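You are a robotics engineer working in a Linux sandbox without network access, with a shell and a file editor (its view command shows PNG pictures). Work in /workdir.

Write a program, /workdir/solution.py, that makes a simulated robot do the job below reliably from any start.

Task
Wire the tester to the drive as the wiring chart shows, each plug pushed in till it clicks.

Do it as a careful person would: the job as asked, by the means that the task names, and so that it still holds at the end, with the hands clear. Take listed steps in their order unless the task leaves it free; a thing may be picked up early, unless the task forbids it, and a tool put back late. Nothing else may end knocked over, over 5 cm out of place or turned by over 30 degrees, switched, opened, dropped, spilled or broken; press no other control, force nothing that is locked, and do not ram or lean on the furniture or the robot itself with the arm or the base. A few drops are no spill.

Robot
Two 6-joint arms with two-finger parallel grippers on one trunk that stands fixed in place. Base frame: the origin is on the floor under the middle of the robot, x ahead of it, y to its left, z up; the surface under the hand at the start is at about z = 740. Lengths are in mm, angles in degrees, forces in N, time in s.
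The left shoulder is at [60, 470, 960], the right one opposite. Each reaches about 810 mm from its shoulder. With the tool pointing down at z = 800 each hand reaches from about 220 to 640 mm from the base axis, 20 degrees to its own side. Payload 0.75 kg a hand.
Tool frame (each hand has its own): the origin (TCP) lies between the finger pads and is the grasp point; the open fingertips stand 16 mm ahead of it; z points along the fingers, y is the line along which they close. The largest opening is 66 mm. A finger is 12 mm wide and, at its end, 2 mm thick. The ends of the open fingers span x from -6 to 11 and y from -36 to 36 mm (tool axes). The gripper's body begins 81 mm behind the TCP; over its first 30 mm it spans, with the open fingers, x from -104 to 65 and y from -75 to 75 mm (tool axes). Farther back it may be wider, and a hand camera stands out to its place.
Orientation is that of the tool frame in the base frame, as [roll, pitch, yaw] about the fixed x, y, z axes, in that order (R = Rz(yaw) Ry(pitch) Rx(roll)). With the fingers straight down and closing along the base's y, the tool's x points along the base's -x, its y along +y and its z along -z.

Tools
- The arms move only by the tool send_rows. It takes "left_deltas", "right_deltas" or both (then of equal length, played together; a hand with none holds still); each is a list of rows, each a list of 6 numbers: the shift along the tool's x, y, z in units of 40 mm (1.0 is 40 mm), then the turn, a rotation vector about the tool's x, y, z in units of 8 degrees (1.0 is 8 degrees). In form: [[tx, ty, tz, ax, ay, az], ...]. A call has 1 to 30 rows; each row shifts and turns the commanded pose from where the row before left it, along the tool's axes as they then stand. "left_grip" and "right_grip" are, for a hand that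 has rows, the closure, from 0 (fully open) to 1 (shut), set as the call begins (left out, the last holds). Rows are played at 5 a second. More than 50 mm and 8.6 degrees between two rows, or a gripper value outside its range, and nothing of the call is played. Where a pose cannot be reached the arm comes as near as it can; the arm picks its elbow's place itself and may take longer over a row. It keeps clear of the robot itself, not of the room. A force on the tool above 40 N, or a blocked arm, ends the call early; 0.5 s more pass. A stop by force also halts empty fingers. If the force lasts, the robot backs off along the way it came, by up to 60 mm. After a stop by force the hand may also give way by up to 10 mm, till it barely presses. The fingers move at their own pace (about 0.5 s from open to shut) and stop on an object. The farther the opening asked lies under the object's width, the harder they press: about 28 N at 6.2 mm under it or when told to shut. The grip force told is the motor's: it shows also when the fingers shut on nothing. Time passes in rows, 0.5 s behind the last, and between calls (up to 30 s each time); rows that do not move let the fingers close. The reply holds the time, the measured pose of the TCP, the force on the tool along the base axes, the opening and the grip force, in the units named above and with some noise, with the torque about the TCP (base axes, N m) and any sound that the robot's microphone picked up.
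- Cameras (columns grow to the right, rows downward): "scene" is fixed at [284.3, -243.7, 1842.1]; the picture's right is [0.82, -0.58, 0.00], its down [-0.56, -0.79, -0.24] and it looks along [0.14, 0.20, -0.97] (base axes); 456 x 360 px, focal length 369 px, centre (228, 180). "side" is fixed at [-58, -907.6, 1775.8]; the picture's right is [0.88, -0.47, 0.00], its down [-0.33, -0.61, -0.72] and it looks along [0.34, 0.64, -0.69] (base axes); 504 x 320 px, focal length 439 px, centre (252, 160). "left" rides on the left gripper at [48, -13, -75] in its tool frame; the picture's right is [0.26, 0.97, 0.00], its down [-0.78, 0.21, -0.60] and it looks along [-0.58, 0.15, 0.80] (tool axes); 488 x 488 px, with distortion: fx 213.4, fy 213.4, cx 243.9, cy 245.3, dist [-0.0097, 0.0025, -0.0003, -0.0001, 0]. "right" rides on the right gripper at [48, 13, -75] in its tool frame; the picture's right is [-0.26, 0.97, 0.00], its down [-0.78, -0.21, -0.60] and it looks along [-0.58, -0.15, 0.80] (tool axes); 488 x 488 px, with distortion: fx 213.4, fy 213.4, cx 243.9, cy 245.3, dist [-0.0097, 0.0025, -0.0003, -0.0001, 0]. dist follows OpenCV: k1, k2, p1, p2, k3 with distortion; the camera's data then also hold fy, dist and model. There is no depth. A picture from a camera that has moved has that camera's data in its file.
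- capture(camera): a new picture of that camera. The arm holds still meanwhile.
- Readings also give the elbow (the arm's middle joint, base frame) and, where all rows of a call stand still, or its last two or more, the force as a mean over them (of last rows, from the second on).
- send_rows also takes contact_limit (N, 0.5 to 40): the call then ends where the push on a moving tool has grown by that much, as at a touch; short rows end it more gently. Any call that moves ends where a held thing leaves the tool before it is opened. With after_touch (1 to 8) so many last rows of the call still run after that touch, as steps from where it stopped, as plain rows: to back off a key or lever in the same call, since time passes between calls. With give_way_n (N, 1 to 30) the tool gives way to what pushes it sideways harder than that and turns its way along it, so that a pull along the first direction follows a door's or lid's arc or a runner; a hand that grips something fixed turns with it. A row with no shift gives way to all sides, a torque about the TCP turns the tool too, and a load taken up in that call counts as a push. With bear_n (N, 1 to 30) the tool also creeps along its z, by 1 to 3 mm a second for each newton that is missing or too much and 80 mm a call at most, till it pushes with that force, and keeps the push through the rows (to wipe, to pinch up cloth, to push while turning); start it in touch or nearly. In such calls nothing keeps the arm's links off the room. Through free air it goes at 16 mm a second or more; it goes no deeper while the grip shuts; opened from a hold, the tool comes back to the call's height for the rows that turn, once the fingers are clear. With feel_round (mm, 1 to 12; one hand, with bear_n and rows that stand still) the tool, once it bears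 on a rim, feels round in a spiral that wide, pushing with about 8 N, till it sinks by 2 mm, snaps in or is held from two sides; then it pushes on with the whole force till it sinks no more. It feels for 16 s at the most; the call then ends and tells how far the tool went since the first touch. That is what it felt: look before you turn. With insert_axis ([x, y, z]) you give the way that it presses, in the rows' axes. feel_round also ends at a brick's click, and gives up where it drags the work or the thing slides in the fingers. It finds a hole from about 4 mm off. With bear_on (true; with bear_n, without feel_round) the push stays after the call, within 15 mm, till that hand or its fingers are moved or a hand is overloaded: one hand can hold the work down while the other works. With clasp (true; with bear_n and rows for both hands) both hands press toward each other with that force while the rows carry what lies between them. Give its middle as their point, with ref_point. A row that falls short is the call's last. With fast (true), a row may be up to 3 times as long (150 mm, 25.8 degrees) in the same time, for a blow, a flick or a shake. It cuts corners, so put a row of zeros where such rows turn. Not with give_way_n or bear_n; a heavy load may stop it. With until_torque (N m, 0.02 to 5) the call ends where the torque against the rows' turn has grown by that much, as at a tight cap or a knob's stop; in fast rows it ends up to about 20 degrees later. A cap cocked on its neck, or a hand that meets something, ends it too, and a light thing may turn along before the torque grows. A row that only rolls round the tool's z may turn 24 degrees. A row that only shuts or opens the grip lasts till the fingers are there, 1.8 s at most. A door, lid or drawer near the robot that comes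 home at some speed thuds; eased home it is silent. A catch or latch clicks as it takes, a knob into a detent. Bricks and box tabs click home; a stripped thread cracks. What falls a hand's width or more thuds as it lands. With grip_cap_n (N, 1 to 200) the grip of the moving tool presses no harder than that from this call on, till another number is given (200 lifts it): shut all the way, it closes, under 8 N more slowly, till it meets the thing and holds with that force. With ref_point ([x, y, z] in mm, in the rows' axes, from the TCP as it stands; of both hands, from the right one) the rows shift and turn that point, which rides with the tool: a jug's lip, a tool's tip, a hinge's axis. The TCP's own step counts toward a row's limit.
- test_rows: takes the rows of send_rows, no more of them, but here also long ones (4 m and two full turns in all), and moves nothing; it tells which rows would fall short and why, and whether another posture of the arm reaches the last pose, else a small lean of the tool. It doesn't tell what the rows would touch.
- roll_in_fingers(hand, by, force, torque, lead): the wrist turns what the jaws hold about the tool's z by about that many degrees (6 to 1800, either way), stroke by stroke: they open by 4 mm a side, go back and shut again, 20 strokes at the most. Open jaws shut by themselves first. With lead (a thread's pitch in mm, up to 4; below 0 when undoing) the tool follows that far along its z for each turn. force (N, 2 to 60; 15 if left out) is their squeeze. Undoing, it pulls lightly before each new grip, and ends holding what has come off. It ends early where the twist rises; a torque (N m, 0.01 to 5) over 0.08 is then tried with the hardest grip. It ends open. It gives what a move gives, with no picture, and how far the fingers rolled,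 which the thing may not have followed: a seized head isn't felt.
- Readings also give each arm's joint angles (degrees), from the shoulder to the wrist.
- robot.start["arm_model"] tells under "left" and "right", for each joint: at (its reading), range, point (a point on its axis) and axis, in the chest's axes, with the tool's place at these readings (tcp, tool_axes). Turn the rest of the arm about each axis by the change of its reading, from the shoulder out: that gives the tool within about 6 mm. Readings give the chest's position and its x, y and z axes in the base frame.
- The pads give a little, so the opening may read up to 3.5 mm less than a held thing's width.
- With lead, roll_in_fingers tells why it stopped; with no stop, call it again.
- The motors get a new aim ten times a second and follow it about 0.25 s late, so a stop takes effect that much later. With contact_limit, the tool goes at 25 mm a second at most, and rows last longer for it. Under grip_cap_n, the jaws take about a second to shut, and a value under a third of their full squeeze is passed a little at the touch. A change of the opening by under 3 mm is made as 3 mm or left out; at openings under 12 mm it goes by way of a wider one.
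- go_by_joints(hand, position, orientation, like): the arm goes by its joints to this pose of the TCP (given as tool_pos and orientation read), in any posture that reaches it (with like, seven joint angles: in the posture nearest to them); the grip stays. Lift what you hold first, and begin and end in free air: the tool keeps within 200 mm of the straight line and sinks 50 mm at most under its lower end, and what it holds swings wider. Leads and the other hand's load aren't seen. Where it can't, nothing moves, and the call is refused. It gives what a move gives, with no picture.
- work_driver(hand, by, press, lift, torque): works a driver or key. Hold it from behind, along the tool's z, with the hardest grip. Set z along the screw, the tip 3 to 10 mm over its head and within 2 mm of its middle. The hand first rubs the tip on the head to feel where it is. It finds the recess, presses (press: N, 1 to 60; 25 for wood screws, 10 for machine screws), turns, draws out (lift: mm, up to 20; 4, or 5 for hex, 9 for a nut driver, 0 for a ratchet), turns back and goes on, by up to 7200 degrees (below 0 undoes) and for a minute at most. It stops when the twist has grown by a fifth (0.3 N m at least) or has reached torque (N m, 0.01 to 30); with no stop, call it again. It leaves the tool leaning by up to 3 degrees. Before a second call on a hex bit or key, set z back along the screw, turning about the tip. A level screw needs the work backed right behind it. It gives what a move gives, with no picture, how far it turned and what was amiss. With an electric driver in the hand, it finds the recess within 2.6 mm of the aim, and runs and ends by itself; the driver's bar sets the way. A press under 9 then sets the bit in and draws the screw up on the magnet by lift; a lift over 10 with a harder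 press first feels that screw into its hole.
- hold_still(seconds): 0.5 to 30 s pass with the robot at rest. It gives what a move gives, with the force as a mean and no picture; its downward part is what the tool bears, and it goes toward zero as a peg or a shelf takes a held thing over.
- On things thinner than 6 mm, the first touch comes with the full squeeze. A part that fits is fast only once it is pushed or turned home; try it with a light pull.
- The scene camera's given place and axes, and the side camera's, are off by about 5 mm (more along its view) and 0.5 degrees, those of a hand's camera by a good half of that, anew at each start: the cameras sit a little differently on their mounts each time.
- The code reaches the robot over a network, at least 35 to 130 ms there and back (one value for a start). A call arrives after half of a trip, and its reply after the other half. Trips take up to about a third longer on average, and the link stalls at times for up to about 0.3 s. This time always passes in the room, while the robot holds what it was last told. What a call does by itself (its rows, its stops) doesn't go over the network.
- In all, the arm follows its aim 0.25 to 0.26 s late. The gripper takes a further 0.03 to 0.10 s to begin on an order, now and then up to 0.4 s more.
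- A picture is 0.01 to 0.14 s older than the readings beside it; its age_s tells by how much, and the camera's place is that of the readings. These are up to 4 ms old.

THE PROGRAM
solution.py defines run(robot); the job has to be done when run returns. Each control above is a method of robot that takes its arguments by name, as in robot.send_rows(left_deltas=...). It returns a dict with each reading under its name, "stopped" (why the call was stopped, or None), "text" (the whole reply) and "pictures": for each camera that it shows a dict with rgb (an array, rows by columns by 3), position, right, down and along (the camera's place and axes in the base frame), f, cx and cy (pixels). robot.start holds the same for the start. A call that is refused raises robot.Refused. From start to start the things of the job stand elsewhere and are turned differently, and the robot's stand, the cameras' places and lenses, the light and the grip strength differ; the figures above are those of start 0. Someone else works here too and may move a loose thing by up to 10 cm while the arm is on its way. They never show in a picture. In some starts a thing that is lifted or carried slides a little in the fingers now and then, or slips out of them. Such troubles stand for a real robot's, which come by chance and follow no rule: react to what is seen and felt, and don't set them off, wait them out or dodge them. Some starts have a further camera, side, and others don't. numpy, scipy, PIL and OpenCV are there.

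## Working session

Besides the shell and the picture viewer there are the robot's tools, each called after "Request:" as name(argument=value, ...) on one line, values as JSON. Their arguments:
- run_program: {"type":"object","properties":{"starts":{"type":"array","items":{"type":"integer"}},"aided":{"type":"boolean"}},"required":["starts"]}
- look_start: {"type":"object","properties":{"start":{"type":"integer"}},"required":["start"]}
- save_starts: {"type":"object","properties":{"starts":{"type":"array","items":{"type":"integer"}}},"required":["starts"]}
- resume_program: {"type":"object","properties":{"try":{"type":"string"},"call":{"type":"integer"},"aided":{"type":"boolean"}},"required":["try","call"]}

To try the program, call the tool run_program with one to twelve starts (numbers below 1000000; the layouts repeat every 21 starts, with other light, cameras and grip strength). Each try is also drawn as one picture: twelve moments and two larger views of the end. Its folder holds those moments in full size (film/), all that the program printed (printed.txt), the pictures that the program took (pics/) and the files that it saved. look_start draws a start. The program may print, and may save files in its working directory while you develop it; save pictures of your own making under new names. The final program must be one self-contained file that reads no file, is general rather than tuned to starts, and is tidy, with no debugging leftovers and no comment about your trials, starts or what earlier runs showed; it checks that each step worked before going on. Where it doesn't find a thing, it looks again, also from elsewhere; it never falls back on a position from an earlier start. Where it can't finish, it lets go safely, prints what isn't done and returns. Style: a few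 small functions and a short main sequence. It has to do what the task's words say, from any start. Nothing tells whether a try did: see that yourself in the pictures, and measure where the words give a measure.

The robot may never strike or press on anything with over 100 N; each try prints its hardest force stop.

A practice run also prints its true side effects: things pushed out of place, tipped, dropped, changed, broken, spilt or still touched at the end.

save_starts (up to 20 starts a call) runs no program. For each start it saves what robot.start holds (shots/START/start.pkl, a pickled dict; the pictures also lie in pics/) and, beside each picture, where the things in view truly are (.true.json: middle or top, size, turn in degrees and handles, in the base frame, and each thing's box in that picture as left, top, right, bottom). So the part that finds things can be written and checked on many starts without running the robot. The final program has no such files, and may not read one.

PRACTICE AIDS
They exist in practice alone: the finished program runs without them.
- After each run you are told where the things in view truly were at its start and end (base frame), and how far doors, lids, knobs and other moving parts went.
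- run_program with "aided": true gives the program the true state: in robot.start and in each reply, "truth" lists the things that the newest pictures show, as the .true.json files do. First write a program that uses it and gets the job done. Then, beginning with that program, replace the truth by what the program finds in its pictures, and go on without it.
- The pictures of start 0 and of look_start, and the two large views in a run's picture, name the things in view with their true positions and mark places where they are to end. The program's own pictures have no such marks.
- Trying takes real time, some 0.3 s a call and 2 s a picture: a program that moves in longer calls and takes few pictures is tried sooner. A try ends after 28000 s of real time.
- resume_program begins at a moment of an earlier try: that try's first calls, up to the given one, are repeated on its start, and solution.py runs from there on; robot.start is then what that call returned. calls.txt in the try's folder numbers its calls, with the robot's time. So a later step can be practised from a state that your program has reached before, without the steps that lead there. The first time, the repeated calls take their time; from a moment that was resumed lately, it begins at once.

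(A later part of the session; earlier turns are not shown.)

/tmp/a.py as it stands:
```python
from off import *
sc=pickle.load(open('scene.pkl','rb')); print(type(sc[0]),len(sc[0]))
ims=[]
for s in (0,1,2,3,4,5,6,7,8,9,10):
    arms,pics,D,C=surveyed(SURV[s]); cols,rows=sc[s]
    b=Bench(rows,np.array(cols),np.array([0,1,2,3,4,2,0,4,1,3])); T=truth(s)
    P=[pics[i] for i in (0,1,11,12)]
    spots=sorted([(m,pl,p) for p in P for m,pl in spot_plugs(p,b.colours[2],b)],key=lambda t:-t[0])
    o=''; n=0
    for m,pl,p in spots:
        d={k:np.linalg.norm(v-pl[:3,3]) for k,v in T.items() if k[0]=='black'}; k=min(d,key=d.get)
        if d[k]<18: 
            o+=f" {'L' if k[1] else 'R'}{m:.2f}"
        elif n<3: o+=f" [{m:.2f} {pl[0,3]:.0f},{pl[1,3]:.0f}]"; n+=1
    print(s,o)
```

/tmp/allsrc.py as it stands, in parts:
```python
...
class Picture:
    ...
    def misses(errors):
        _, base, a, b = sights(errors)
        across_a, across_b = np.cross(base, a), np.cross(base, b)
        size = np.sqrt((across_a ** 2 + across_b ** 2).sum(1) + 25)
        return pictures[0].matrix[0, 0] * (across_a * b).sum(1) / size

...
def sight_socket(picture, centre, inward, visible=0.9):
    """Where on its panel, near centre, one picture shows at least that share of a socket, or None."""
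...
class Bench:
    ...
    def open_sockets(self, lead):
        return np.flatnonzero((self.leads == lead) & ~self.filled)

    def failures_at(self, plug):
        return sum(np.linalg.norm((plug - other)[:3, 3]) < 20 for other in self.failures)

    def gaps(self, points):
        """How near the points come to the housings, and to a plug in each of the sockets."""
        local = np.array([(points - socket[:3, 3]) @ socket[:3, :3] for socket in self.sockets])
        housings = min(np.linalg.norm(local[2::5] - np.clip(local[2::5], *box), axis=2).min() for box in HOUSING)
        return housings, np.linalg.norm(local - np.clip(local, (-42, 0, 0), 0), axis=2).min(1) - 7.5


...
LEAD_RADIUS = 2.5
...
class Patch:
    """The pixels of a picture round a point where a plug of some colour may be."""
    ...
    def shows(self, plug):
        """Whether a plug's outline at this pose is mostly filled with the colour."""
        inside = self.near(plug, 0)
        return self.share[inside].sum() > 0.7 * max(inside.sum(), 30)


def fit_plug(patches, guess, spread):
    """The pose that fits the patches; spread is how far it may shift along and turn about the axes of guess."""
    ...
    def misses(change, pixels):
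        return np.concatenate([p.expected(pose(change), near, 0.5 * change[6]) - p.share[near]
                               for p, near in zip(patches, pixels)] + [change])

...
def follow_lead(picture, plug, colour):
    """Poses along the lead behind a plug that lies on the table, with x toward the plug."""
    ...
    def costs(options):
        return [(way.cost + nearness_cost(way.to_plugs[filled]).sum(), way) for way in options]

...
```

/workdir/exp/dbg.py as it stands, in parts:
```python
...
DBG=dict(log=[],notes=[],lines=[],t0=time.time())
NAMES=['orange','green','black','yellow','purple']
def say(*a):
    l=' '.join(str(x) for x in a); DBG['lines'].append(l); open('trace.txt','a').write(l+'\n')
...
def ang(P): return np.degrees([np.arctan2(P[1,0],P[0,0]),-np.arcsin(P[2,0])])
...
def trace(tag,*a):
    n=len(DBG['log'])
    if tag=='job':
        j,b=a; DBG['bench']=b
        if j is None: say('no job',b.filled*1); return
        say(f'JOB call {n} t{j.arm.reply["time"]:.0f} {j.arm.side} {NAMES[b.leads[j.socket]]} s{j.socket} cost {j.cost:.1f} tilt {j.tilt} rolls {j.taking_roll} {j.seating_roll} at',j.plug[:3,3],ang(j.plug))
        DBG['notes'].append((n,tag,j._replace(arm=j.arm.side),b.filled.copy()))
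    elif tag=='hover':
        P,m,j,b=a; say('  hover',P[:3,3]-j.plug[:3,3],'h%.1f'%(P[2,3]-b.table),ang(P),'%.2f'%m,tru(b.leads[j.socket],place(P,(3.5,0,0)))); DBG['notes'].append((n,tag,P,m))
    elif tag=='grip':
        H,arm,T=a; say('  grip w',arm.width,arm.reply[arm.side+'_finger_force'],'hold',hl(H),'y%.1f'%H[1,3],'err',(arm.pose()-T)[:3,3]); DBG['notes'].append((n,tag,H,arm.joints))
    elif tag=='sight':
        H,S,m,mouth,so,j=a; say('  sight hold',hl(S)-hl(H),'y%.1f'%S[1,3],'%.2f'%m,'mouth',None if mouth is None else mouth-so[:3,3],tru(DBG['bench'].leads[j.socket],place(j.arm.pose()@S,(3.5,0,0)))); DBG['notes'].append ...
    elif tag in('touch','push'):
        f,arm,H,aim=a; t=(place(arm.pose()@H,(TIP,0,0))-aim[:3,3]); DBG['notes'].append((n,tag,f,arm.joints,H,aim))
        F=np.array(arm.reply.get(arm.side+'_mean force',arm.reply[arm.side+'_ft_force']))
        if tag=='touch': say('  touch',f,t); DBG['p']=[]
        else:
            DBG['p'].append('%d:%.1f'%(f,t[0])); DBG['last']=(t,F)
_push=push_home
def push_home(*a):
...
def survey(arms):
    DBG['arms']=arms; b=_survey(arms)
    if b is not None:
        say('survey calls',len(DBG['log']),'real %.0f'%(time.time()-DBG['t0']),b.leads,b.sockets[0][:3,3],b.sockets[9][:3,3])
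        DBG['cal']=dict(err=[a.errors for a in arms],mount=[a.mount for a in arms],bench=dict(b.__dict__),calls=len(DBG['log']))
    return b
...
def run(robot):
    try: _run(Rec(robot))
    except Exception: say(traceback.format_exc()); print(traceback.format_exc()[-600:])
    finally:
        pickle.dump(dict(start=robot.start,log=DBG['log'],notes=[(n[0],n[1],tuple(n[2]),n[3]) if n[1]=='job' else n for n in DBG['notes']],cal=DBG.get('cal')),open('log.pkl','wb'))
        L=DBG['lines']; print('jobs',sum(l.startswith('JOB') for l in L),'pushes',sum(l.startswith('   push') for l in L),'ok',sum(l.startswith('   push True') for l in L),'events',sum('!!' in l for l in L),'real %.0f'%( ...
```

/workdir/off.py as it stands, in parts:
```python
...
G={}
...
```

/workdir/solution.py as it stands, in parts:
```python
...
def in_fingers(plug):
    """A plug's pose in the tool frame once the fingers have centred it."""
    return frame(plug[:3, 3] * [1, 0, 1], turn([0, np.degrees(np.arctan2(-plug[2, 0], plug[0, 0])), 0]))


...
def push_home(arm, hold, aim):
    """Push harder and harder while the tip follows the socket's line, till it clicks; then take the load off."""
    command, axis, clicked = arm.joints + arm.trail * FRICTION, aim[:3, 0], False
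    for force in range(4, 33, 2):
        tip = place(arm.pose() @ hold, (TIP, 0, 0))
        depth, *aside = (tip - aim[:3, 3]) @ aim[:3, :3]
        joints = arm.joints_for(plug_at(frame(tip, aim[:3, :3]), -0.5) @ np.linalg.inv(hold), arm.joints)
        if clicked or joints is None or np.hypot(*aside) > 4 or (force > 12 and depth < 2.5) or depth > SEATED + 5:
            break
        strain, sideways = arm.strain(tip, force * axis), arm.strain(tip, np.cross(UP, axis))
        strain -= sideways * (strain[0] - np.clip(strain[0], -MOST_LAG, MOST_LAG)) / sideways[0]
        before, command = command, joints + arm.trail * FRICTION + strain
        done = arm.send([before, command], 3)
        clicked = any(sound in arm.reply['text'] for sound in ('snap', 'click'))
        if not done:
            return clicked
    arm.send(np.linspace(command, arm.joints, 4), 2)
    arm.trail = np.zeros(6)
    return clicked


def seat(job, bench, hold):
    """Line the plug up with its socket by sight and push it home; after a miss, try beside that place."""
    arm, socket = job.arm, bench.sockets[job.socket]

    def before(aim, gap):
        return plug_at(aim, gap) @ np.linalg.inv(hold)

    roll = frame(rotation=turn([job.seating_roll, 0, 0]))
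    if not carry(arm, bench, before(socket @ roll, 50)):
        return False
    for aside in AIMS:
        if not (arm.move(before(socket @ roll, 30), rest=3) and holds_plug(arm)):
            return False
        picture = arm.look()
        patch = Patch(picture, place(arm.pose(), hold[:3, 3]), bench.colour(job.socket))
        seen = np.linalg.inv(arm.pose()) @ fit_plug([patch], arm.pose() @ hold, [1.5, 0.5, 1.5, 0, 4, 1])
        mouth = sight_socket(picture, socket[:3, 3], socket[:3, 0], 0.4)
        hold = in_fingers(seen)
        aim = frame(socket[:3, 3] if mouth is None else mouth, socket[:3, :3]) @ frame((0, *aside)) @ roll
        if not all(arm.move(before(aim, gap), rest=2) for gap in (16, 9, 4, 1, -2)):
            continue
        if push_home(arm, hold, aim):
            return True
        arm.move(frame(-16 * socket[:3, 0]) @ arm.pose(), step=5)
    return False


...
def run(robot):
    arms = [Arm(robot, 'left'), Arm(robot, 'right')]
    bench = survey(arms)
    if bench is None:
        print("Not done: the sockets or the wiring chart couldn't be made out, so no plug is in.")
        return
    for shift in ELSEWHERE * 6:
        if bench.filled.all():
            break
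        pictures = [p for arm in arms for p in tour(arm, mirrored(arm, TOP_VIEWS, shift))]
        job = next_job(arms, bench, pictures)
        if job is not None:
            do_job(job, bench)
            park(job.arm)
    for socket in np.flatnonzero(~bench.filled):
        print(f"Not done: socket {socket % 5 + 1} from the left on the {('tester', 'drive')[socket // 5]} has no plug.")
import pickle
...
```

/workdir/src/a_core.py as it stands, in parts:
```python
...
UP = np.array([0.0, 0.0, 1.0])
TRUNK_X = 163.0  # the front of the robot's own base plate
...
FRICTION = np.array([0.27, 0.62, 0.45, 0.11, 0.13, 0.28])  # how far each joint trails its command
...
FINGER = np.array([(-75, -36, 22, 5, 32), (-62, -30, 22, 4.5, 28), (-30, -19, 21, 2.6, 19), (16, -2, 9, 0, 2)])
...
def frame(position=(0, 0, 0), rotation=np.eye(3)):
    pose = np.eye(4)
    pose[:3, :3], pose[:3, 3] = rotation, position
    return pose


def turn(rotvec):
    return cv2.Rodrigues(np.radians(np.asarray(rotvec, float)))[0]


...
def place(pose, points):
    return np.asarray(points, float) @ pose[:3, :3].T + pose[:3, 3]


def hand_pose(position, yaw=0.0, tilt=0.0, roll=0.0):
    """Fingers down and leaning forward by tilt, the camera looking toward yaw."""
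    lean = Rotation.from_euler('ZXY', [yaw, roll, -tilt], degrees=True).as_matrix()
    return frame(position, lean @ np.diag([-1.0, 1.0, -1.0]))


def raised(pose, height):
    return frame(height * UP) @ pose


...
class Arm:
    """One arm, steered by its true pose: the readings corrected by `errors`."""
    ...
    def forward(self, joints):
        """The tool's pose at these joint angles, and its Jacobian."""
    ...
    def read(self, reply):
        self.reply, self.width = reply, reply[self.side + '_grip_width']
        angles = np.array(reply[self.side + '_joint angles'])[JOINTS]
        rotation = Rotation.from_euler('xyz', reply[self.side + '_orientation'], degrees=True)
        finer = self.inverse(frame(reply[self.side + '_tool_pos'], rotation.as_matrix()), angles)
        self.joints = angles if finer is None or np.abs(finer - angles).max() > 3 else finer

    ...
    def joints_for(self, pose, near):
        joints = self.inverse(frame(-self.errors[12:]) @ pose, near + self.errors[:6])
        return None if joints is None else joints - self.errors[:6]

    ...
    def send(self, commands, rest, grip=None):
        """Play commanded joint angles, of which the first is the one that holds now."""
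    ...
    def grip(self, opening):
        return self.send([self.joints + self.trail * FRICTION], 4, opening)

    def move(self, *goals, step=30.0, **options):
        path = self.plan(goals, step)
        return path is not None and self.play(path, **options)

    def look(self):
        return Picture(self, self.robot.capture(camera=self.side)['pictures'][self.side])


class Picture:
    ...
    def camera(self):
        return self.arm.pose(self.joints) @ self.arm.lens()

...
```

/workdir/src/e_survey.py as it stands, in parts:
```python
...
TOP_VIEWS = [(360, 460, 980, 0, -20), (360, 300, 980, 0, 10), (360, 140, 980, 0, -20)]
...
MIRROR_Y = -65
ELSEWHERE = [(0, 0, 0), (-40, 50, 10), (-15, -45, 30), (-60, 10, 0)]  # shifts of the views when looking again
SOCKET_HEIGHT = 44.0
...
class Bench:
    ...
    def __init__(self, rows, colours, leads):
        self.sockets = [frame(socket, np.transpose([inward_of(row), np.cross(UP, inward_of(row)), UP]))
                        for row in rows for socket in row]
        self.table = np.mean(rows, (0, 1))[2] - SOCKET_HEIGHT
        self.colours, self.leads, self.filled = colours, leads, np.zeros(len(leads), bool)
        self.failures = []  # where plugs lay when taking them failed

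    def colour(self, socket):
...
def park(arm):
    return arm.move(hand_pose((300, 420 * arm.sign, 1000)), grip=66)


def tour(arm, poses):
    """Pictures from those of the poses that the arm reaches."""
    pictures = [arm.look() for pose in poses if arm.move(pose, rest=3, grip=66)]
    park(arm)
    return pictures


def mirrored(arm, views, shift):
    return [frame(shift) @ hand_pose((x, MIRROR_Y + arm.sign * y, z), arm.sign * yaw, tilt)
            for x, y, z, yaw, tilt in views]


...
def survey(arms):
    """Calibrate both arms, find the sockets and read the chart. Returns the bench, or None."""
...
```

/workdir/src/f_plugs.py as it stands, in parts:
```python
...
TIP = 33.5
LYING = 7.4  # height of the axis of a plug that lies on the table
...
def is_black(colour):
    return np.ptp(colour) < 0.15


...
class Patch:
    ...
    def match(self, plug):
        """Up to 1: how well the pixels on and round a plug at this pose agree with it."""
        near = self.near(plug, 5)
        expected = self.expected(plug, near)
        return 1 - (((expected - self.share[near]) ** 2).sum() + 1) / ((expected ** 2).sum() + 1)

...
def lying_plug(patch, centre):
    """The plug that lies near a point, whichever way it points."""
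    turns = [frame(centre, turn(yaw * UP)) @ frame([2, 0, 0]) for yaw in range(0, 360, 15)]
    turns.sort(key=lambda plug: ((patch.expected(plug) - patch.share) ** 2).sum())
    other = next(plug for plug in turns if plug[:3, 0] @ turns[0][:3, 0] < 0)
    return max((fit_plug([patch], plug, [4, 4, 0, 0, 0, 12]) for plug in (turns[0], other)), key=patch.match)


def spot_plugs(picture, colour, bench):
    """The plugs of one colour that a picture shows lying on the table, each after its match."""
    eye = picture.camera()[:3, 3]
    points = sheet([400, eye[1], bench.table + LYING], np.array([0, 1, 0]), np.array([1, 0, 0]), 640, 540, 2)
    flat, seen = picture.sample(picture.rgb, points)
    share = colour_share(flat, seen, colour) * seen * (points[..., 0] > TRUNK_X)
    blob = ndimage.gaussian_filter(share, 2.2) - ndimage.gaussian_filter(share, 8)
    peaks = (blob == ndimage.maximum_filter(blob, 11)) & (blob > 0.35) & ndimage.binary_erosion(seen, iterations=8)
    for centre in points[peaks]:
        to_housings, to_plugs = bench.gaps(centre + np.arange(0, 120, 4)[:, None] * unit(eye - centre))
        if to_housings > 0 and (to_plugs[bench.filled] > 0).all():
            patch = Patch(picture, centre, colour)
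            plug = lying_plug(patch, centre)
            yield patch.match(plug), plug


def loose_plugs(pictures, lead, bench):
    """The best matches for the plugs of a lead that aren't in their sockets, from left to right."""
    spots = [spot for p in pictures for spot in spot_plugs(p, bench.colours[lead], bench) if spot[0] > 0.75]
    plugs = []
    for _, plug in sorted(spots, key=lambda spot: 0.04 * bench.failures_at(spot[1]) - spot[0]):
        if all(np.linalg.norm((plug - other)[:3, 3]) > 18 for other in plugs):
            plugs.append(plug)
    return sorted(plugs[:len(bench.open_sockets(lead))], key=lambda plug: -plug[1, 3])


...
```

```bash
cd /workdir && sed -i "s/cols,rows=sc\[s\]/cols,rows=sc[s]['cols'],sc[s]['rows']/" /tmp/a.py && ./py /tmp/a.py
```

```text
<class 'dict'> 2
0  L0.94 L0.92 R0.92 R0.84 [0.81 164,-621] [0.73 162,-267] [0.70 164,-481]
1  R0.95 [0.89 160,-449] L0.85 [0.82 161,-4] [0.79 161,-528] L0.61 L0.39
2  L0.95 R0.94 R0.93 [0.88 162,-621] R0.87 [0.74 164,-569] [0.73 164,-530]
3  R0.97 R0.96 L0.95 L0.94 [0.88 161,-614] [0.75 162,-457] [0.75 162,-449]
4  L0.95 L0.94 R0.89 R0.83 R0.83 [0.82 164,296] [0.76 163,-529] [0.76 163,-502]
5  R0.97 R0.96 L0.95 L0.94 [0.85 161,-612] [0.35 195,-288] [0.24 175,98]
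6  R0.90 [0.83 163,-617] R0.83 L0.73 [0.73 165,-223] [0.71 165,-560] L0.64
7  R0.97 L0.95 R0.94 L0.91 [0.85 160,-615] [0.76 162,-479] [0.76 161,-564]
8  R0.95 R0.94 L0.88 L0.76 [0.66 592,-151] [0.54 166,-626] [0.47 225,72]
9  R0.92 R0.89 [0.86 157,-298] [0.86 161,70] [0.84 161,-387] L0.84
10  L0.96 R0.95 L0.94 R0.92 [0.86 158,375] [0.83 157,-282] [0.82 158,-464]
```

```bash
cd /workdir && python3 - <<'E'
s=open('src/f_plugs.py').read()
s=s.replace('''            plug = lying_plug(patch, centre)
            yield patch.match(plug), plug
''','''            plug = lying_plug(patch, centre)
            if plug[0, 3] > TRUNK_X + 8:
                yield patch.match(plug), plug
''')
s=s.replace('''    spots = [spot for p in pictures for spot in spot_plugs(p, bench.colours[lead], bench) if spot[0] > 0.75]
''','''    colour = bench.colours[lead]
    spots = [spot for p in pictures for spot in spot_plugs(p, colour, bench) if spot[0] > (0.55 if is_black(colour) else 0.7)]
''')
open('src/f_plugs.py','w').write(s)
E
cat > src/g_plan.py <<'E'


# ---------------------------------------------------------------- planning

TILTS = (0, 6, 13, 20, 28, 36)                    # how far the fingers lean toward the tip of the plug
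TAKING_ROLLS = (0, -12, 12, -24, 24, -35, 35)     # how far the hand may roll round the plug
FIRM_ROLL = 24                                    # beyond this the grip is too shallow to push with
SEATING_ROLLS = (0, -12, 12, -24, 24, -36, 36, -45, 45)
OPENING = 24.0
SEATED = 12.0  # how deep the tip goes into a socket
# The gripper's body in the tool frame (from, to): rail, motor and camera.
BODY = [((-22, -77, -102), (22, 77, -73)), ((-118, -40, -130), (-60, 40, -95)), ((22, -35, -100), (65, 35, -73))]

Way = collections.namedtuple('Way', 'cost arm tilt roll to_plugs')
# A job without a seating only moves the plug to a better place; without a taking, it is drawn there by its lead.
Job = collections.namedtuple('Job', 'cost plug socket taking seating')


@functools.cache
def hand_points():
    """Points on the outside of the gripper, in the tool frame."""
    z = np.arange(16, -75, -6)
    front, back, _, outer = (np.interp(z, FINGER[:, 0], column) for column in FINGER.T[1:])
    fingers = [np.c_[x, side * (OPENING / 2 + outer), z] for x in np.linspace(front, back, 4) for side in (-1, 1)]
    body = [list(itertools.product(*np.linspace(low, high, 9).T[:2], (low[2], high[2]))) for low, high in BODY]
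    return np.vstack(fingers + body)


def grip_pose(thing, tilt, roll, radius=LYING):
    """The tool's pose round a plug or a lead, with the fingertips as deep as the table would let them."""
    lean, side = np.radians([tilt, abs(roll)])
    depth = ((radius - (radius + 2.5) * np.sin(side)) / np.cos(side) - 9 * np.sin(lean)) / np.cos(lean)
    return thing @ hand_pose((0, 0, 0), 0, tilt, roll) @ frame((0, 0, min(depth, 6.0) - 16))


def plug_at(socket, gap):
    """A plug's pose with its tip so far before a socket."""
    return socket @ frame((-TIP - gap, 0, 0))


def nearness_cost(gap):
    return np.where(gap > 1.5, (5 / np.maximum(gap, 1.5)) ** 2, np.inf)


def posture_cost(arm, pose):
    """Grows as the arm, at this pose, nears a joint's limit, a singular posture or the robot's trunk."""
    yaw = np.degrees(np.arctan2(-pose[0, 1], pose[1, 1]))
    joints = arm.joints_for(pose, arm.zero + [0, 0, 0, 0, -30, arm.sign * yaw])
    if joints is None or joints[4] < 0:
        return np.inf
    as_read, jacobian = arm.forward(joints)
    margin = min((joints - arm.limits[:, 0]).min(), (arm.limits[:, 1] - joints).min())
    ease = np.linalg.svd(jacobian / np.c_[[np.radians(300)] * 3 + [1] * 3], compute_uv=False)[-1]
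    if margin < 1 or ease < 0.07:
        return np.inf
    return 2 / margin + (0.14 / ease) ** 2 + nearness_cost(place(as_read, hand_points())[:, 0].min() - TRUNK_X - 2)


def ways(arm, bench, thing, leans, retreat, radius=LYING):
    """The ways in which an arm can hold a thing at this pose and move by retreat clear of the housings."""
    for tilt, roll in leans:
        pose = grip_pose(thing, tilt, roll, radius)
        to_housings, to_plugs = bench.gaps(np.vstack([place(pose, hand_points()) + shift for shift in retreat]))
        cost = nearness_cost(to_housings) + ((tilt - 13) / 25) ** 2
        if cost < np.inf:
            cost += posture_cost(arm, pose)
        if cost < np.inf:
            yield Way(cost, arm, tilt, roll, to_plugs)


def taking_ways(arms, bench, thing, tilts=TILTS, rolls=TAKING_ROLLS, radius=LYING):
    """The ways to take a thing off the table. Where that has failed before, chance has a say in their costs."""
    leans = [(tilt, roll) for tilt in tilts for roll in rolls if abs(roll) <= FIRM_ROLL or tilt < 10]
    found = [way for arm in arms for way in ways(arm, bench, thing, leans, np.outer(range(0, 70, 12), UP), radius)]
    chance = bench.failures_at(thing) * bench.dice.uniform(0, 2, len(found))
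    return [way._replace(cost=way.cost + (way.roll / 15) ** 2 + luck) for way, luck in zip(found, chance)]


@functools.cache
def seating_ways(arm, bench, socket):
    pose = bench.sockets[socket]
    found = ways(arm, bench, plug_at(pose, -SEATED), itertools.product(TILTS, SEATING_ROLLS), [0, -20 * pose[:3, 0]])
    return [way._replace(cost=way.cost + (way.roll / 28) ** 2) for way in found]


def cost_of(way, filled):
    return way.cost + nearness_cost(way.to_plugs[filled]).sum()


def best_job(plug, socket, takings, bench, filled):
    """The cheapest way to get a plug on toward a socket while those sockets are filled."""
    jobs = [Job(20.0 - 4 * bench.failures_at(plug) ** 2, plug, socket, None, None)]
    for taking in takings:
        cost = cost_of(taking, filled)
        jobs.append(Job(cost + 8, plug, socket, taking, None))
        jobs += [Job(cost + cost_of(seating, filled), plug, socket, taking, seating)
                 for seating in seating_ways(taking.arm, bench, socket)
                 if seating.tilt == taking.tilt and abs(taking.roll) <= FIRM_ROLL]
    return min(jobs, key=lambda job: job.cost)


def next_job(arms, bench, pictures):
    """Of the plugs in view, the job that is easy and stands least in the way of the others, or None."""
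    tasks = []
    for lead in range(len(bench.colours)):
        sockets = bench.open_sockets(lead)
        plugs = loose_plugs(pictures, lead, bench) if len(sockets) else []
        if len(plugs) == len(sockets):
            tasks += [(plug, socket, taking_ways(arms, bench, plug)) for plug, socket in zip(plugs, sockets)]

    def burden(job):
        filled = bench.filled | (np.arange(len(bench.filled)) == job.socket)
        others = sum(best_job(*task, bench, filled).cost for task in tasks if task[1] != job.socket)
        from_sockets = min(np.linalg.norm((job.plug - socket)[:3, 3]) for socket in bench.sockets)
        return others + 1.1 * job.cost + from_sockets / 200 + 2 * bench.failures_at(job.plug)

    return min((best_job(*task, bench, bench.filled) for task in tasks), key=burden, default=None)
E
cat /tmp/d.py
```

```text
from off import *
SC=pickle.load(open('scene.pkl','rb'))
for s in map(int,sys.argv[1:]):
    arms,pics,D,C=surveyed(SURV[s]); t0=time.time()
    bench=Bench(SC[s]['rows'],SC[s]['cols'],np.array([0,1,2,3,4,2,0,4,1,3]))
    P={}; CO={}
    for f in glob.glob(f'/workdir/shots/{s}/pics/*.true.json'):
        for t in json.load(open(f))['things']:
            if 'lead' in t['name']: CO[names.index(t['name'].split()[0])]=np.array(t['corners'])
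            if 'plug' in t['name']: P.setdefault(names.index(t['name'].split()[0]),{})[tuple(t['centre'])]=t['yaw']
    loose={}
    for k,v in P.items():
        loose[k]=[]
        for n,(c,y) in enumerate(sorted(v.items(),key=lambda kv:-kv[0][1])):
            e=min(CO[k],key=lambda e:np.linalg.norm(e-c)); yaw=np.degrees(np.arctan2(c[1]-e[1],c[0]-e[0])); loose[k].append(frame([c[0],c[1],bench.table+LYING],turn(yaw*UP))@frame([-3.5,0,0]))
    G['loose_plugs']=lambda pics,lead,b: loose[lead]
    cache={}; tw=taking_ways
    def ctw(arm,b,plug):
        k=(arm.side,plug.tobytes())
        if k not in cache: cache[k]=tw(arm,b,plug)
        return cache[k]
    G['taking_ways']=ctw
    o=[]
    while True:
        job=next_job(arms,bench,[])
        if job is None: break
        bench.filled[job.socket]=True; lead=bench.leads[job.socket]; loose[lead]=[p for p in loose[lead] if p is not job.plug]
        o.append(f'{job.arm.side[0]}{job.socket}:{job.cost:.1f}({job.tilt},{job.taking_roll},{job.seating_roll})')
    print(s,'%.0fs'%(time.time()-t0),*o)
    for k,v in loose.items():
        for p,so in zip(v,bench.open_sockets(k)): print('   LEFT',names[k],so,p[:3,3],round(yw(p)),'socket',bench.sockets[so][:3,3],[(len(ctw(a,bench,p)),len(seating_ways(a,bench,so))) for a in arms])
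```

```bash
cd /workdir && python3 - <<'E'
s=open('src/g_plan.py').read()
s=s.replace('''def taking_ways(arms, bench, thing, tilts=TILTS, rolls=TAKING_ROLLS, radius=LYING):
    """The ways to take a thing off the table. Where that has failed before, chance has a say in their costs."""
    leans = [(tilt, roll) for tilt in tilts for roll in rolls if abs(roll) <= FIRM_ROLL or tilt < 10]
    found = [way for arm in arms for way in ways(arm, bench, thing, leans, np.outer(range(0, 70, 12), UP), radius)]
    chance = bench.failures_at(thing) * bench.dice.uniform(0, 2, len(found))
    return [way._replace(cost=way.cost + (way.roll / 15) ** 2 + luck) for way, luck in zip(found, chance)]
''','''def taking_ways(arms, bench, thing, socket, leans=TAKING_LEANS, radius=LYING):
    """The ways to take a thing off the table. After failures with this socket, chance has a say in their costs."""
    found = [way for arm in arms for way in ways(arm, bench, thing, leans, np.outer(range(0, 70, 12), UP), radius)]
    chance = bench.dice.uniform(0, min(2 * bench.misses[socket], 6), len(found))
    return [way._replace(cost=way.cost + (way.roll / 15) ** 2 + luck) for way, luck in zip(found, chance)]
''')
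a=s.index("TILTS = "); b=s.index("OPENING = ")
s=s[:a]+'''# Leans of the hand: its tilt toward the tip of the plug and its roll round the plug.
TILTS = (0, 6, 13, 20, 28, 36)
FIRM_LEANS = list(itertools.product(TILTS, (0, -12, 12, -24, 24)))
TAKING_LEANS = FIRM_LEANS + [(0, -35), (0, 35)]  # these two grip too shallowly to push the plug home
SEATING_LEANS = FIRM_LEANS + list(itertools.product(TILTS, (-36, 36, -45, 45)))
LEAD_LEANS = [(0, 0), (0, -12), (0, 12)]
'''+s[b:]
s=s.replace("itertools.product(TILTS, SEATING_ROLLS)","SEATING_LEANS")
s=s.replace("abs(taking.roll) <= FIRM_ROLL","(taking.tilt, taking.roll) in FIRM_LEANS")
s=s.replace("Job(20.0 - 4 * bench.failures_at(plug) ** 2,","Job(0 if bench.failures_at(plug) % 3 == 2 else 20,")
s=s.replace("taking_ways(arms, bench, plug)) for","taking_ways(arms, bench, plug, socket)) for")
s=s.replace('''
    def burden(job):''','''    bench.loose = [plug for plug, _, _ in tasks]

    def burden(job):''')
s=s.replace("2 * bench.failures_at(job.plug)","2 * bench.misses[job.socket]")
open('src/g_plan.py','w').write(s)
s=open('src/e_survey.py').read()
s=s.replace('''        self.failures = []  # where plugs lay when taking them failed
''','''        self.loose = []                          # the plugs that were last seen on the table
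        self.failures = []                       # where plugs lay when a job with them failed
        self.misses = np.zeros(len(leads), int)  # how many jobs failed, for each socket
        self.dice = np.random.default_rng(0)
''')
open('src/e_survey.py','w').write(s)
E
cat > src/h_work.py <<'E'


# ---------------------------------------------------------------- handling

CARRY = 85.0      # how high the hand is over the table when it carries a plug
MIDDLE_X = 340.0  # halfway between the robot and the sockets
AIMS = [(0, 0), (0, 0), (0, -2.5), (0, 2.5), (2.5, 0), (-2.5, 0), (0, -5), (0, 5)]  # left and up of the socket's middle
MOST_LAG = 6.3    # a joint that lags further counts as blocked


def holds_plug(arm):
    return 12.0 < arm.width < 15.2


def in_fingers(plug):
    """A plug's pose in the tool frame once the fingers have centred it."""
    return frame(plug[:3, 3] * [1, 0, 1], turn([0, np.degrees(np.arctan2(-plug[2, 0], plug[0, 0])), 0]))


def lower_and_shut(arm, pose):
    return all(arm.move(raised(pose, height), rest=2) for height in (10, 3, 0)) and arm.grip(0)


def take(job, bench):
    """Look at the plug from the side and from close above, and grip it. Returns its pose in the tool frame, or None."""
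    arm, plug, colour, patches = job.taking.arm, job.plug, bench.colour(job.socket), []

    def above(height):
        return raised(grip_pose(plug, job.taking.tilt, job.taking.roll), height)

    def sighted(spread, *goals):
        nonlocal plug
        if not arm.move(*goals, rest=3, grip=OPENING):
            return False
        patches.append(Patch(arm.look(), plug[:3, 3], colour))
        plug = fit_plug(patches, plug, spread)
        trace('hover', plug, patches[-1].match(plug), job, bench)  #DBG
        return patches[-1].shows(plug)

    side = frame(65 * plug[:3, 1] * np.sign(plug[:2, 1] @ [MIDDLE_X - plug[0, 3], 20 * arm.sign]))
    off_table = 0 if is_black(colour) else 1  # a black plug's outline runs into its shadow
    if not (sighted([5, 5, 0, 0, 0, 8], side @ above(150), side @ above(70))
            and sighted([3, 3, off_table, 0, 2 * off_table, 5], above(66), above(24))
            and lower_and_shut(arm, above(0))):
        return None
    trace('grip', np.linalg.inv(arm.pose()) @ plug, arm, above(0))  #DBG
    return in_fingers(np.linalg.inv(arm.pose()) @ plug) if holds_plug(arm) else None


def carry(arm, bench, goal):
    """Lift the plug, bring it clear of the robot and the panels, and then over the tool pose goal."""
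    start, height = arm.pose(), bench.table + CARRY
    x, y, _ = 0.85 * start[:3, 3] + 0.15 * goal[:3, 3]
    clear = frame((np.clip(x, TRUNK_X + 110, bench.sockets[2][0, 3] - 90), y, height), start[:3, :3])
    lifted, over = (raised(pose, height - pose[2, 3]) for pose in (start, goal))
    return arm.move(lifted, clear, over, step=22) and holds_plug(arm)


def push_home(arm, hold, aim):
    """Push harder and harder while the tip follows the socket's line, till it clicks; then take the load off."""
    command, axis, clicked = arm.joints + arm.trail * FRICTION, aim[:3, 0], False
    for force in range(4, 29, 2):
        tip = place(arm.pose() @ hold, (TIP, 0, 0))
        depth, *aside = (tip - aim[:3, 3]) @ aim[:3, :3]
        joints = arm.joints_for(plug_at(frame(tip, aim[:3, :3]), -0.5) @ np.linalg.inv(hold), arm.joints)
        if clicked or joints is None or np.hypot(*aside) > 4 or (force > 8 and depth < 2.5) or depth > SEATED + 5:
            break
        strain, sideways = arm.strain(tip, force * axis), arm.strain(tip, np.cross(UP, axis))
        strain -= sideways * (strain[0] - np.clip(strain[0], -MOST_LAG, MOST_LAG)) / sideways[0]
        before, command = command, joints + arm.trail * FRICTION + strain
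        done = arm.send([before, command], 3)
        clicked = any(sound in arm.reply['text'] for sound in ('snap', 'click'))
        trace('push', force, arm, hold, aim)  #DBG
        if not done:
            return clicked
    arm.send(np.linspace(command, arm.joints, 4), 2)
    arm.trail = np.zeros(6)
    return clicked


def seat(job, bench, hold):
    """Line the plug up with its socket by sight and push it home; after a miss, try beside that place."""
    arm, socket = job.taking.arm, bench.sockets[job.socket]

    def before(aim, gap):
        return plug_at(aim, gap) @ np.linalg.inv(hold)

    roll = frame(rotation=turn([job.seating.roll, 0, 0]))
    if not carry(arm, bench, before(socket @ roll, 50)):
        return False
    for aside in AIMS:
        if not (arm.move(before(socket @ roll, 30), rest=3) and holds_plug(arm)):
            return False
        picture = arm.look()
        patch = Patch(picture, place(arm.pose(), hold[:3, 3]), bench.colour(job.socket))
        seen = np.linalg.inv(arm.pose()) @ fit_plug([patch], arm.pose() @ hold, [1.5, 0.5, 0.5, 0, 1, 0.3])
        mouth = sight_socket(picture, socket[:3, 3], socket[:3, 0], 0.4)
        trace('sight', hold, seen, patch.match(arm.pose() @ seen), mouth, socket, job)  #DBG
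        hold = seen
        aim = frame(socket[:3, 3] if mouth is None else mouth, socket[:3, :3]) @ frame((0, *aside)) @ roll
        for gap in (16, 9, 4, 1, -2):
            arm.move(before(aim, gap), rest=2)
            trace('touch', gap, arm, hold, aim)  #DBG
        if push_home(arm, hold, aim):
            return True
        arm.move(frame(-16 * socket[:3, 0]) @ arm.pose(), step=5)
    return False


def put_down(job, bench, hold):
    """Lay the plug on a free spot before its socket."""
    arm, socket = job.taking.arm, bench.sockets[job.socket]
    outward = turn(45 * np.sign(socket[1, 3] - MIRROR_Y) * UP)
    spots = [socket @ frame((-back, aside, LYING + 1.5 - SOCKET_HEIGHT), outward)
             for back in (130, 170, 210) for aside in (-60, 0, 60)]

    def cost(spot):
        crowding = sum(50 / (np.linalg.norm((spot - plug)[:3, 3]) + 5) for plug in bench.loose + bench.failures)
        return posture_cost(arm, spot @ np.linalg.inv(hold)) + crowding

    goal = min(spots, key=cost) @ np.linalg.inv(hold)
    return carry(arm, bench, goal) and arm.move(goal, step=15, rest=2)


def let_go(arm):
    """Open the fingers a little, draw the hand up and back, and park it."""
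    arm.grip(OPENING)
    clear = arm.pose() @ frame((0, 0, -25))
    arm.move(clear, raised(clear, 60), step=15) or arm.move(raised(arm.pose(), 85), step=15)
    arm.move(frame((np.clip(MIDDLE_X - arm.pose()[0, 3], -30, 60), 0, 70)) @ arm.pose(), rest=0)
    park(arm)


def draw_by_lead(job, arms, bench):
    """Take hold of the lead behind a plug that can't be gripped where it lies, and draw it into the open."""
    arm = arms[0] if job.plug[1, 3] > MIRROR_Y else arms[1]
    x, y, _ = place(job.plug, (-70, 0, 0))
    spots = [spot for picture in tour(arm, [hand_pose(((x + MIDDLE_X) / 2 + 20, y, bench.table + 160), 0, -15)])
             for spot in follow_lead(picture, job.plug, bench.colour(job.socket))]
    options = [(cost_of(way, bench.filled) + k / 4, way, spot) for k, spot in enumerate(spots)
               for way in taking_ways(arms, bench, spot, job.socket, LEAD_LEANS, LEAD_RADIUS)]
    cost, way, spot = min(options, key=lambda option: option[0], default=(np.inf, None, None))
    trace('lead', spots, cost, way, spot)  #DBG
    if cost == np.inf:
        return False
    arm, pose = way.arm, grip_pose(spot, way.tilt, way.roll, LEAD_RADIUS)
    goal = frame(-30 * spot[:3, 0] + (90 * np.sign(MIDDLE_X - job.plug[0, 3]), 0, 8)) @ pose
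    drawn = (arm.move(raised(pose, 150), raised(pose, 24), grip=OPENING) and lower_and_shut(arm, pose)
             and 1.5 < arm.width < 6 and arm.move(raised(pose, 15), goal, step=12))
    trace('drawn', arm, drawn)  #DBG
    let_go(arm)
    return drawn


def do_job(job, arms, bench):
    """Returns whether the job went as planned."""
    if job.taking is None:
        return draw_by_lead(job, arms, bench)
    hold = take(job, bench)
    seated = hold is not None and job.seating is not None and seat(job, bench, hold)
    moved = hold is not None and not seated and holds_plug(job.taking.arm) and put_down(job, bench, hold)
    let_go(job.taking.arm)
    bench.filled[job.socket] = seated
    return seated if job.seating else moved


# ---------------------------------------------------------------- main sequence

def run(robot):
    arms = [Arm(robot, 'left'), Arm(robot, 'right')]
    bench = survey(arms)
    if bench is None:
        print("Not done: the sockets or the wiring chart couldn't be made out, so no plug is in.")
        return
    for shift in ELSEWHERE * 8:
        if bench.filled.all():
            break
        pictures = [p for arm in arms for p in tour(arm, mirrored(arm, TOP_VIEWS, shift))]
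        job = next_job(arms, bench, pictures)
        trace('job', job, bench)  #DBG
        if job is not None and not do_job(job, arms, bench):
            bench.failures.append(job.plug)
            bench.misses[job.socket] += 1
    for socket in np.flatnonzero(~bench.filled):
        print(f"Not done: socket {socket % 5 + 1} from the left on the {('tester', 'drive')[socket // 5]} has no plug.")
E
python3 - <<'E'
s=open('/workdir/exp/dbg.py').read()
a=s.index("        say(f'JOB"); b=s.index("    elif tag=='hover'")
s=s[:a]+'''        w=lambda w: w and (w.arm.side,w.tilt,w.roll)
        say(f'JOB call {n} {NAMES[b.leads[j.socket]]} s{j.socket} cost {j.cost:.1f}',w(j.taking),w(j.seating),'at',j.plug[:3,3],ang(j.plug),'loose',len(b.loose))
        DBG['notes'].append((n,tag,j._replace(taking=w(j.taking),seating=w(j.seating)),b.filled.copy()))
    elif tag=='lead':
        sp,c,w,s=a; say('  lead',len(sp),c,w and (w.arm.side,w.roll),None if s is None else s[:3,3]); DBG['notes'].append((n,tag,sp,s))
    elif tag=='drawn': say('  drawn',a[1],a[0].width)
'''+s[b:]
s=s.replace("j.arm.pose()","j.taking.arm.pose()")
s=s.replace("""        if tag=='touch': say('  touch',f,t); DBG['p']=[]
""","""        if tag=='touch':
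            DBG['t']=([] if f==16 else DBG['t'])+[t]; DBG['p']=[]
            if f==-2: say('  touch',*DBG['t'][2:])
""")
s=s.replace("DBG['cal']=dict(err=[a.errors for a in arms],mount=[a.mount for a in arms],bench=dict(b.__dict__)","DBG['cal']=dict(err=[a.errors for a in arms],mount=[a.mount for a in arms],bench=__import__('copy').deepcopy(b.__dict__)")
s=s.replace("print('jobs',","print('filled',int(DBG['bench'].filled.sum()) if 'bench' in DBG else 0,'jobs',")
open('/workdir/exp/dbg.py','w').write(s)
s=open('/tmp/d.py').read()
a=s.index("    cache={}"); 
s=s[:a]+'''    cache={}; tw=taking_ways
    def ctw(arms,b,plug,so):
        k=plug.tobytes()
        if k not in cache: cache[k]=tw(arms,b,plug,so)
        return cache[k]
    G['taking_ways']=ctw
    o=[]
    while True:
        job=next_job(arms,bench,[])
        if job is None: break
        bench.filled[job.socket]=True; lead=bench.leads[job.socket]; loose[lead]=[p for p in loose[lead] if p is not job.plug]
        t=job.taking
        o.append(f'TOW{job.socket}' if t is None else f'{t.arm.side[0]}{job.socket}:{job.cost:.1f}({t.tilt},{t.roll},{job.seating.roll if job.seating else "RELAY"})')
    print(s,'%.0fs'%(time.time()-t0),*o)
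'''
open('/workdir/exp/plan_sim.py','w').write(s)
E
export OMP_NUM_THREADS=1; (./py exp/plan_sim.py 0 1 2 3 4 > /tmp/o1 2>&1 & ./py exp/plan_sim.py 5 6 7 8 9 10 > /tmp/o2 2>&1; wait); cat /tmp/o1 /tmp/o2
```

```text
0 4s r9:0.6(13,0,0) r8:0.7(13,0,0) l1:3.0(6,-12,0) l0:0.8(13,0,0) l3:1.6(20,-12,0) l4:1.2(20,0,-12) r6:0.7(13,0,0) r7:0.9(13,0,0) r5:1.7(13,-12,0) l2:1.7(13,12,0)
1 4s r8:4.5(13,24,0) r9:0.9(13,0,0) l0:3.8(13,-24,0) r7:0.9(13,0,0) r6:1.0(13,0,0) l1:1.3(13,0,-12) l4:3.5(28,0,-36) r3:1.9(20,-12,0) r5:1.7(13,-12,0) l2:4.5(20,24,-12)
2 4s l4:1.4(13,0,-12) l1:3.4(13,-24,0) r6:3.6(20,24,0) r9:0.8(13,0,0) r8:1.5(13,12,0) l3:0.8(20,0,0) l0:0.7(13,0,0) r7:0.9(13,0,0) r5:1.0(20,0,0) l2:1.0(20,0,0)
3 4s r8:2.7(13,12,0) l3:2.4(13,0,-12) l1:0.9(13,0,0) l0:0.8(13,0,0) r7:0.8(13,0,0) r9:5.1(0,12,36) r4:1.6(20,0,12) l2:1.1(20,0,0) r6:0.8(13,0,0) r5:1.5(13,-12,0)
4 5s r9:0.9(13,0,0) r8:4.6(13,24,0) l0:0.9(13,0,-12) l1:1.8(13,0,-12) r7:0.9(13,0,0) r6:1.1(13,0,0) l4:3.5(28,0,-36) l3:2.2(20,0,-24) l2:1.5(20,0,-12) r5:5.4(20,-24,-12)
5 4s r8:3.8(13,24,0) r9:0.7(13,0,0) l1:3.9(13,-24,-12) l0:1.0(13,0,-12) r7:0.8(13,0,0) r6:0.8(13,0,0) r5:0.8(13,0,0) l4:2.6(28,0,-24) l3:1.7(20,0,-24) l2:1.4(20,0,-12)
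6 4s r9:2.7(13,12,0) r8:0.9(13,0,0) r4:1.0(20,0,0) l1:1.3(13,0,0) l3:1.2(20,0,-12) r6:0.7(13,0,0) r7:1.0(13,0,0) l0:0.8(13,0,0) l2:5.5(13,24,-12) r5:13.9(0,-35,RELAY)
7 4s r9:0.9(13,0,0) r8:3.3(13,12,0) r7:0.7(13,0,0) l1:1.6(20,-12,0) r6:0.8(13,0,0) l0:0.8(13,0,0) l3:1.4(20,0,-12) l4:2.1(20,0,-24) r5:0.9(13,0,0) l2:1.3(20,0,0)
8 5s l1:3.3(13,-12,-12) r9:0.7(13,0,0) l0:1.0(13,0,-12) r8:0.8(13,0,0) r7:0.8(13,0,0) l3:2.0(20,0,-24) r6:1.1(13,0,0) r4:2.9(28,-12,0) r5:3.4(13,-24,0) l2:14.0(0,35,RELAY)
9 4s l4:1.4(13,-12,0) l1:0.7(13,0,0) r6:0.6(13,0,0) l3:0.8(13,0,0) l0:0.7(13,0,0) r5:1.0(13,0,0) l2:5.1(13,24,0) r8:3.8(13,24,0) r9:11.8(36,24,-12) r7:0.9(13,0,0)
10 4s l3:0.9(20,0,0) r8:3.9(13,24,0) r9:0.9(13,0,0) l0:0.6(13,0,0) l1:0.8(13,0,0) r6:0.7(13,0,0) r7:0.9(13,0,0) r5:1.4(13,-12,0) l2:1.1(20,0,0) l4:13.9(0,35,RELAY)
```

```bash
cd /workdir && sed -i 's/outward = turn(45 \* np.sign(socket\[1, 3\] - MIRROR_Y) \* UP)/outward = turn((45 if job.socket < 5 else -45) * UP)/' src/h_work.py && grep -n "outward =" src/h_work.py && ./build
```

```text
113:    outward = turn((45 if job.socket < 5 else -45) * UP)
1070 solution.py
```

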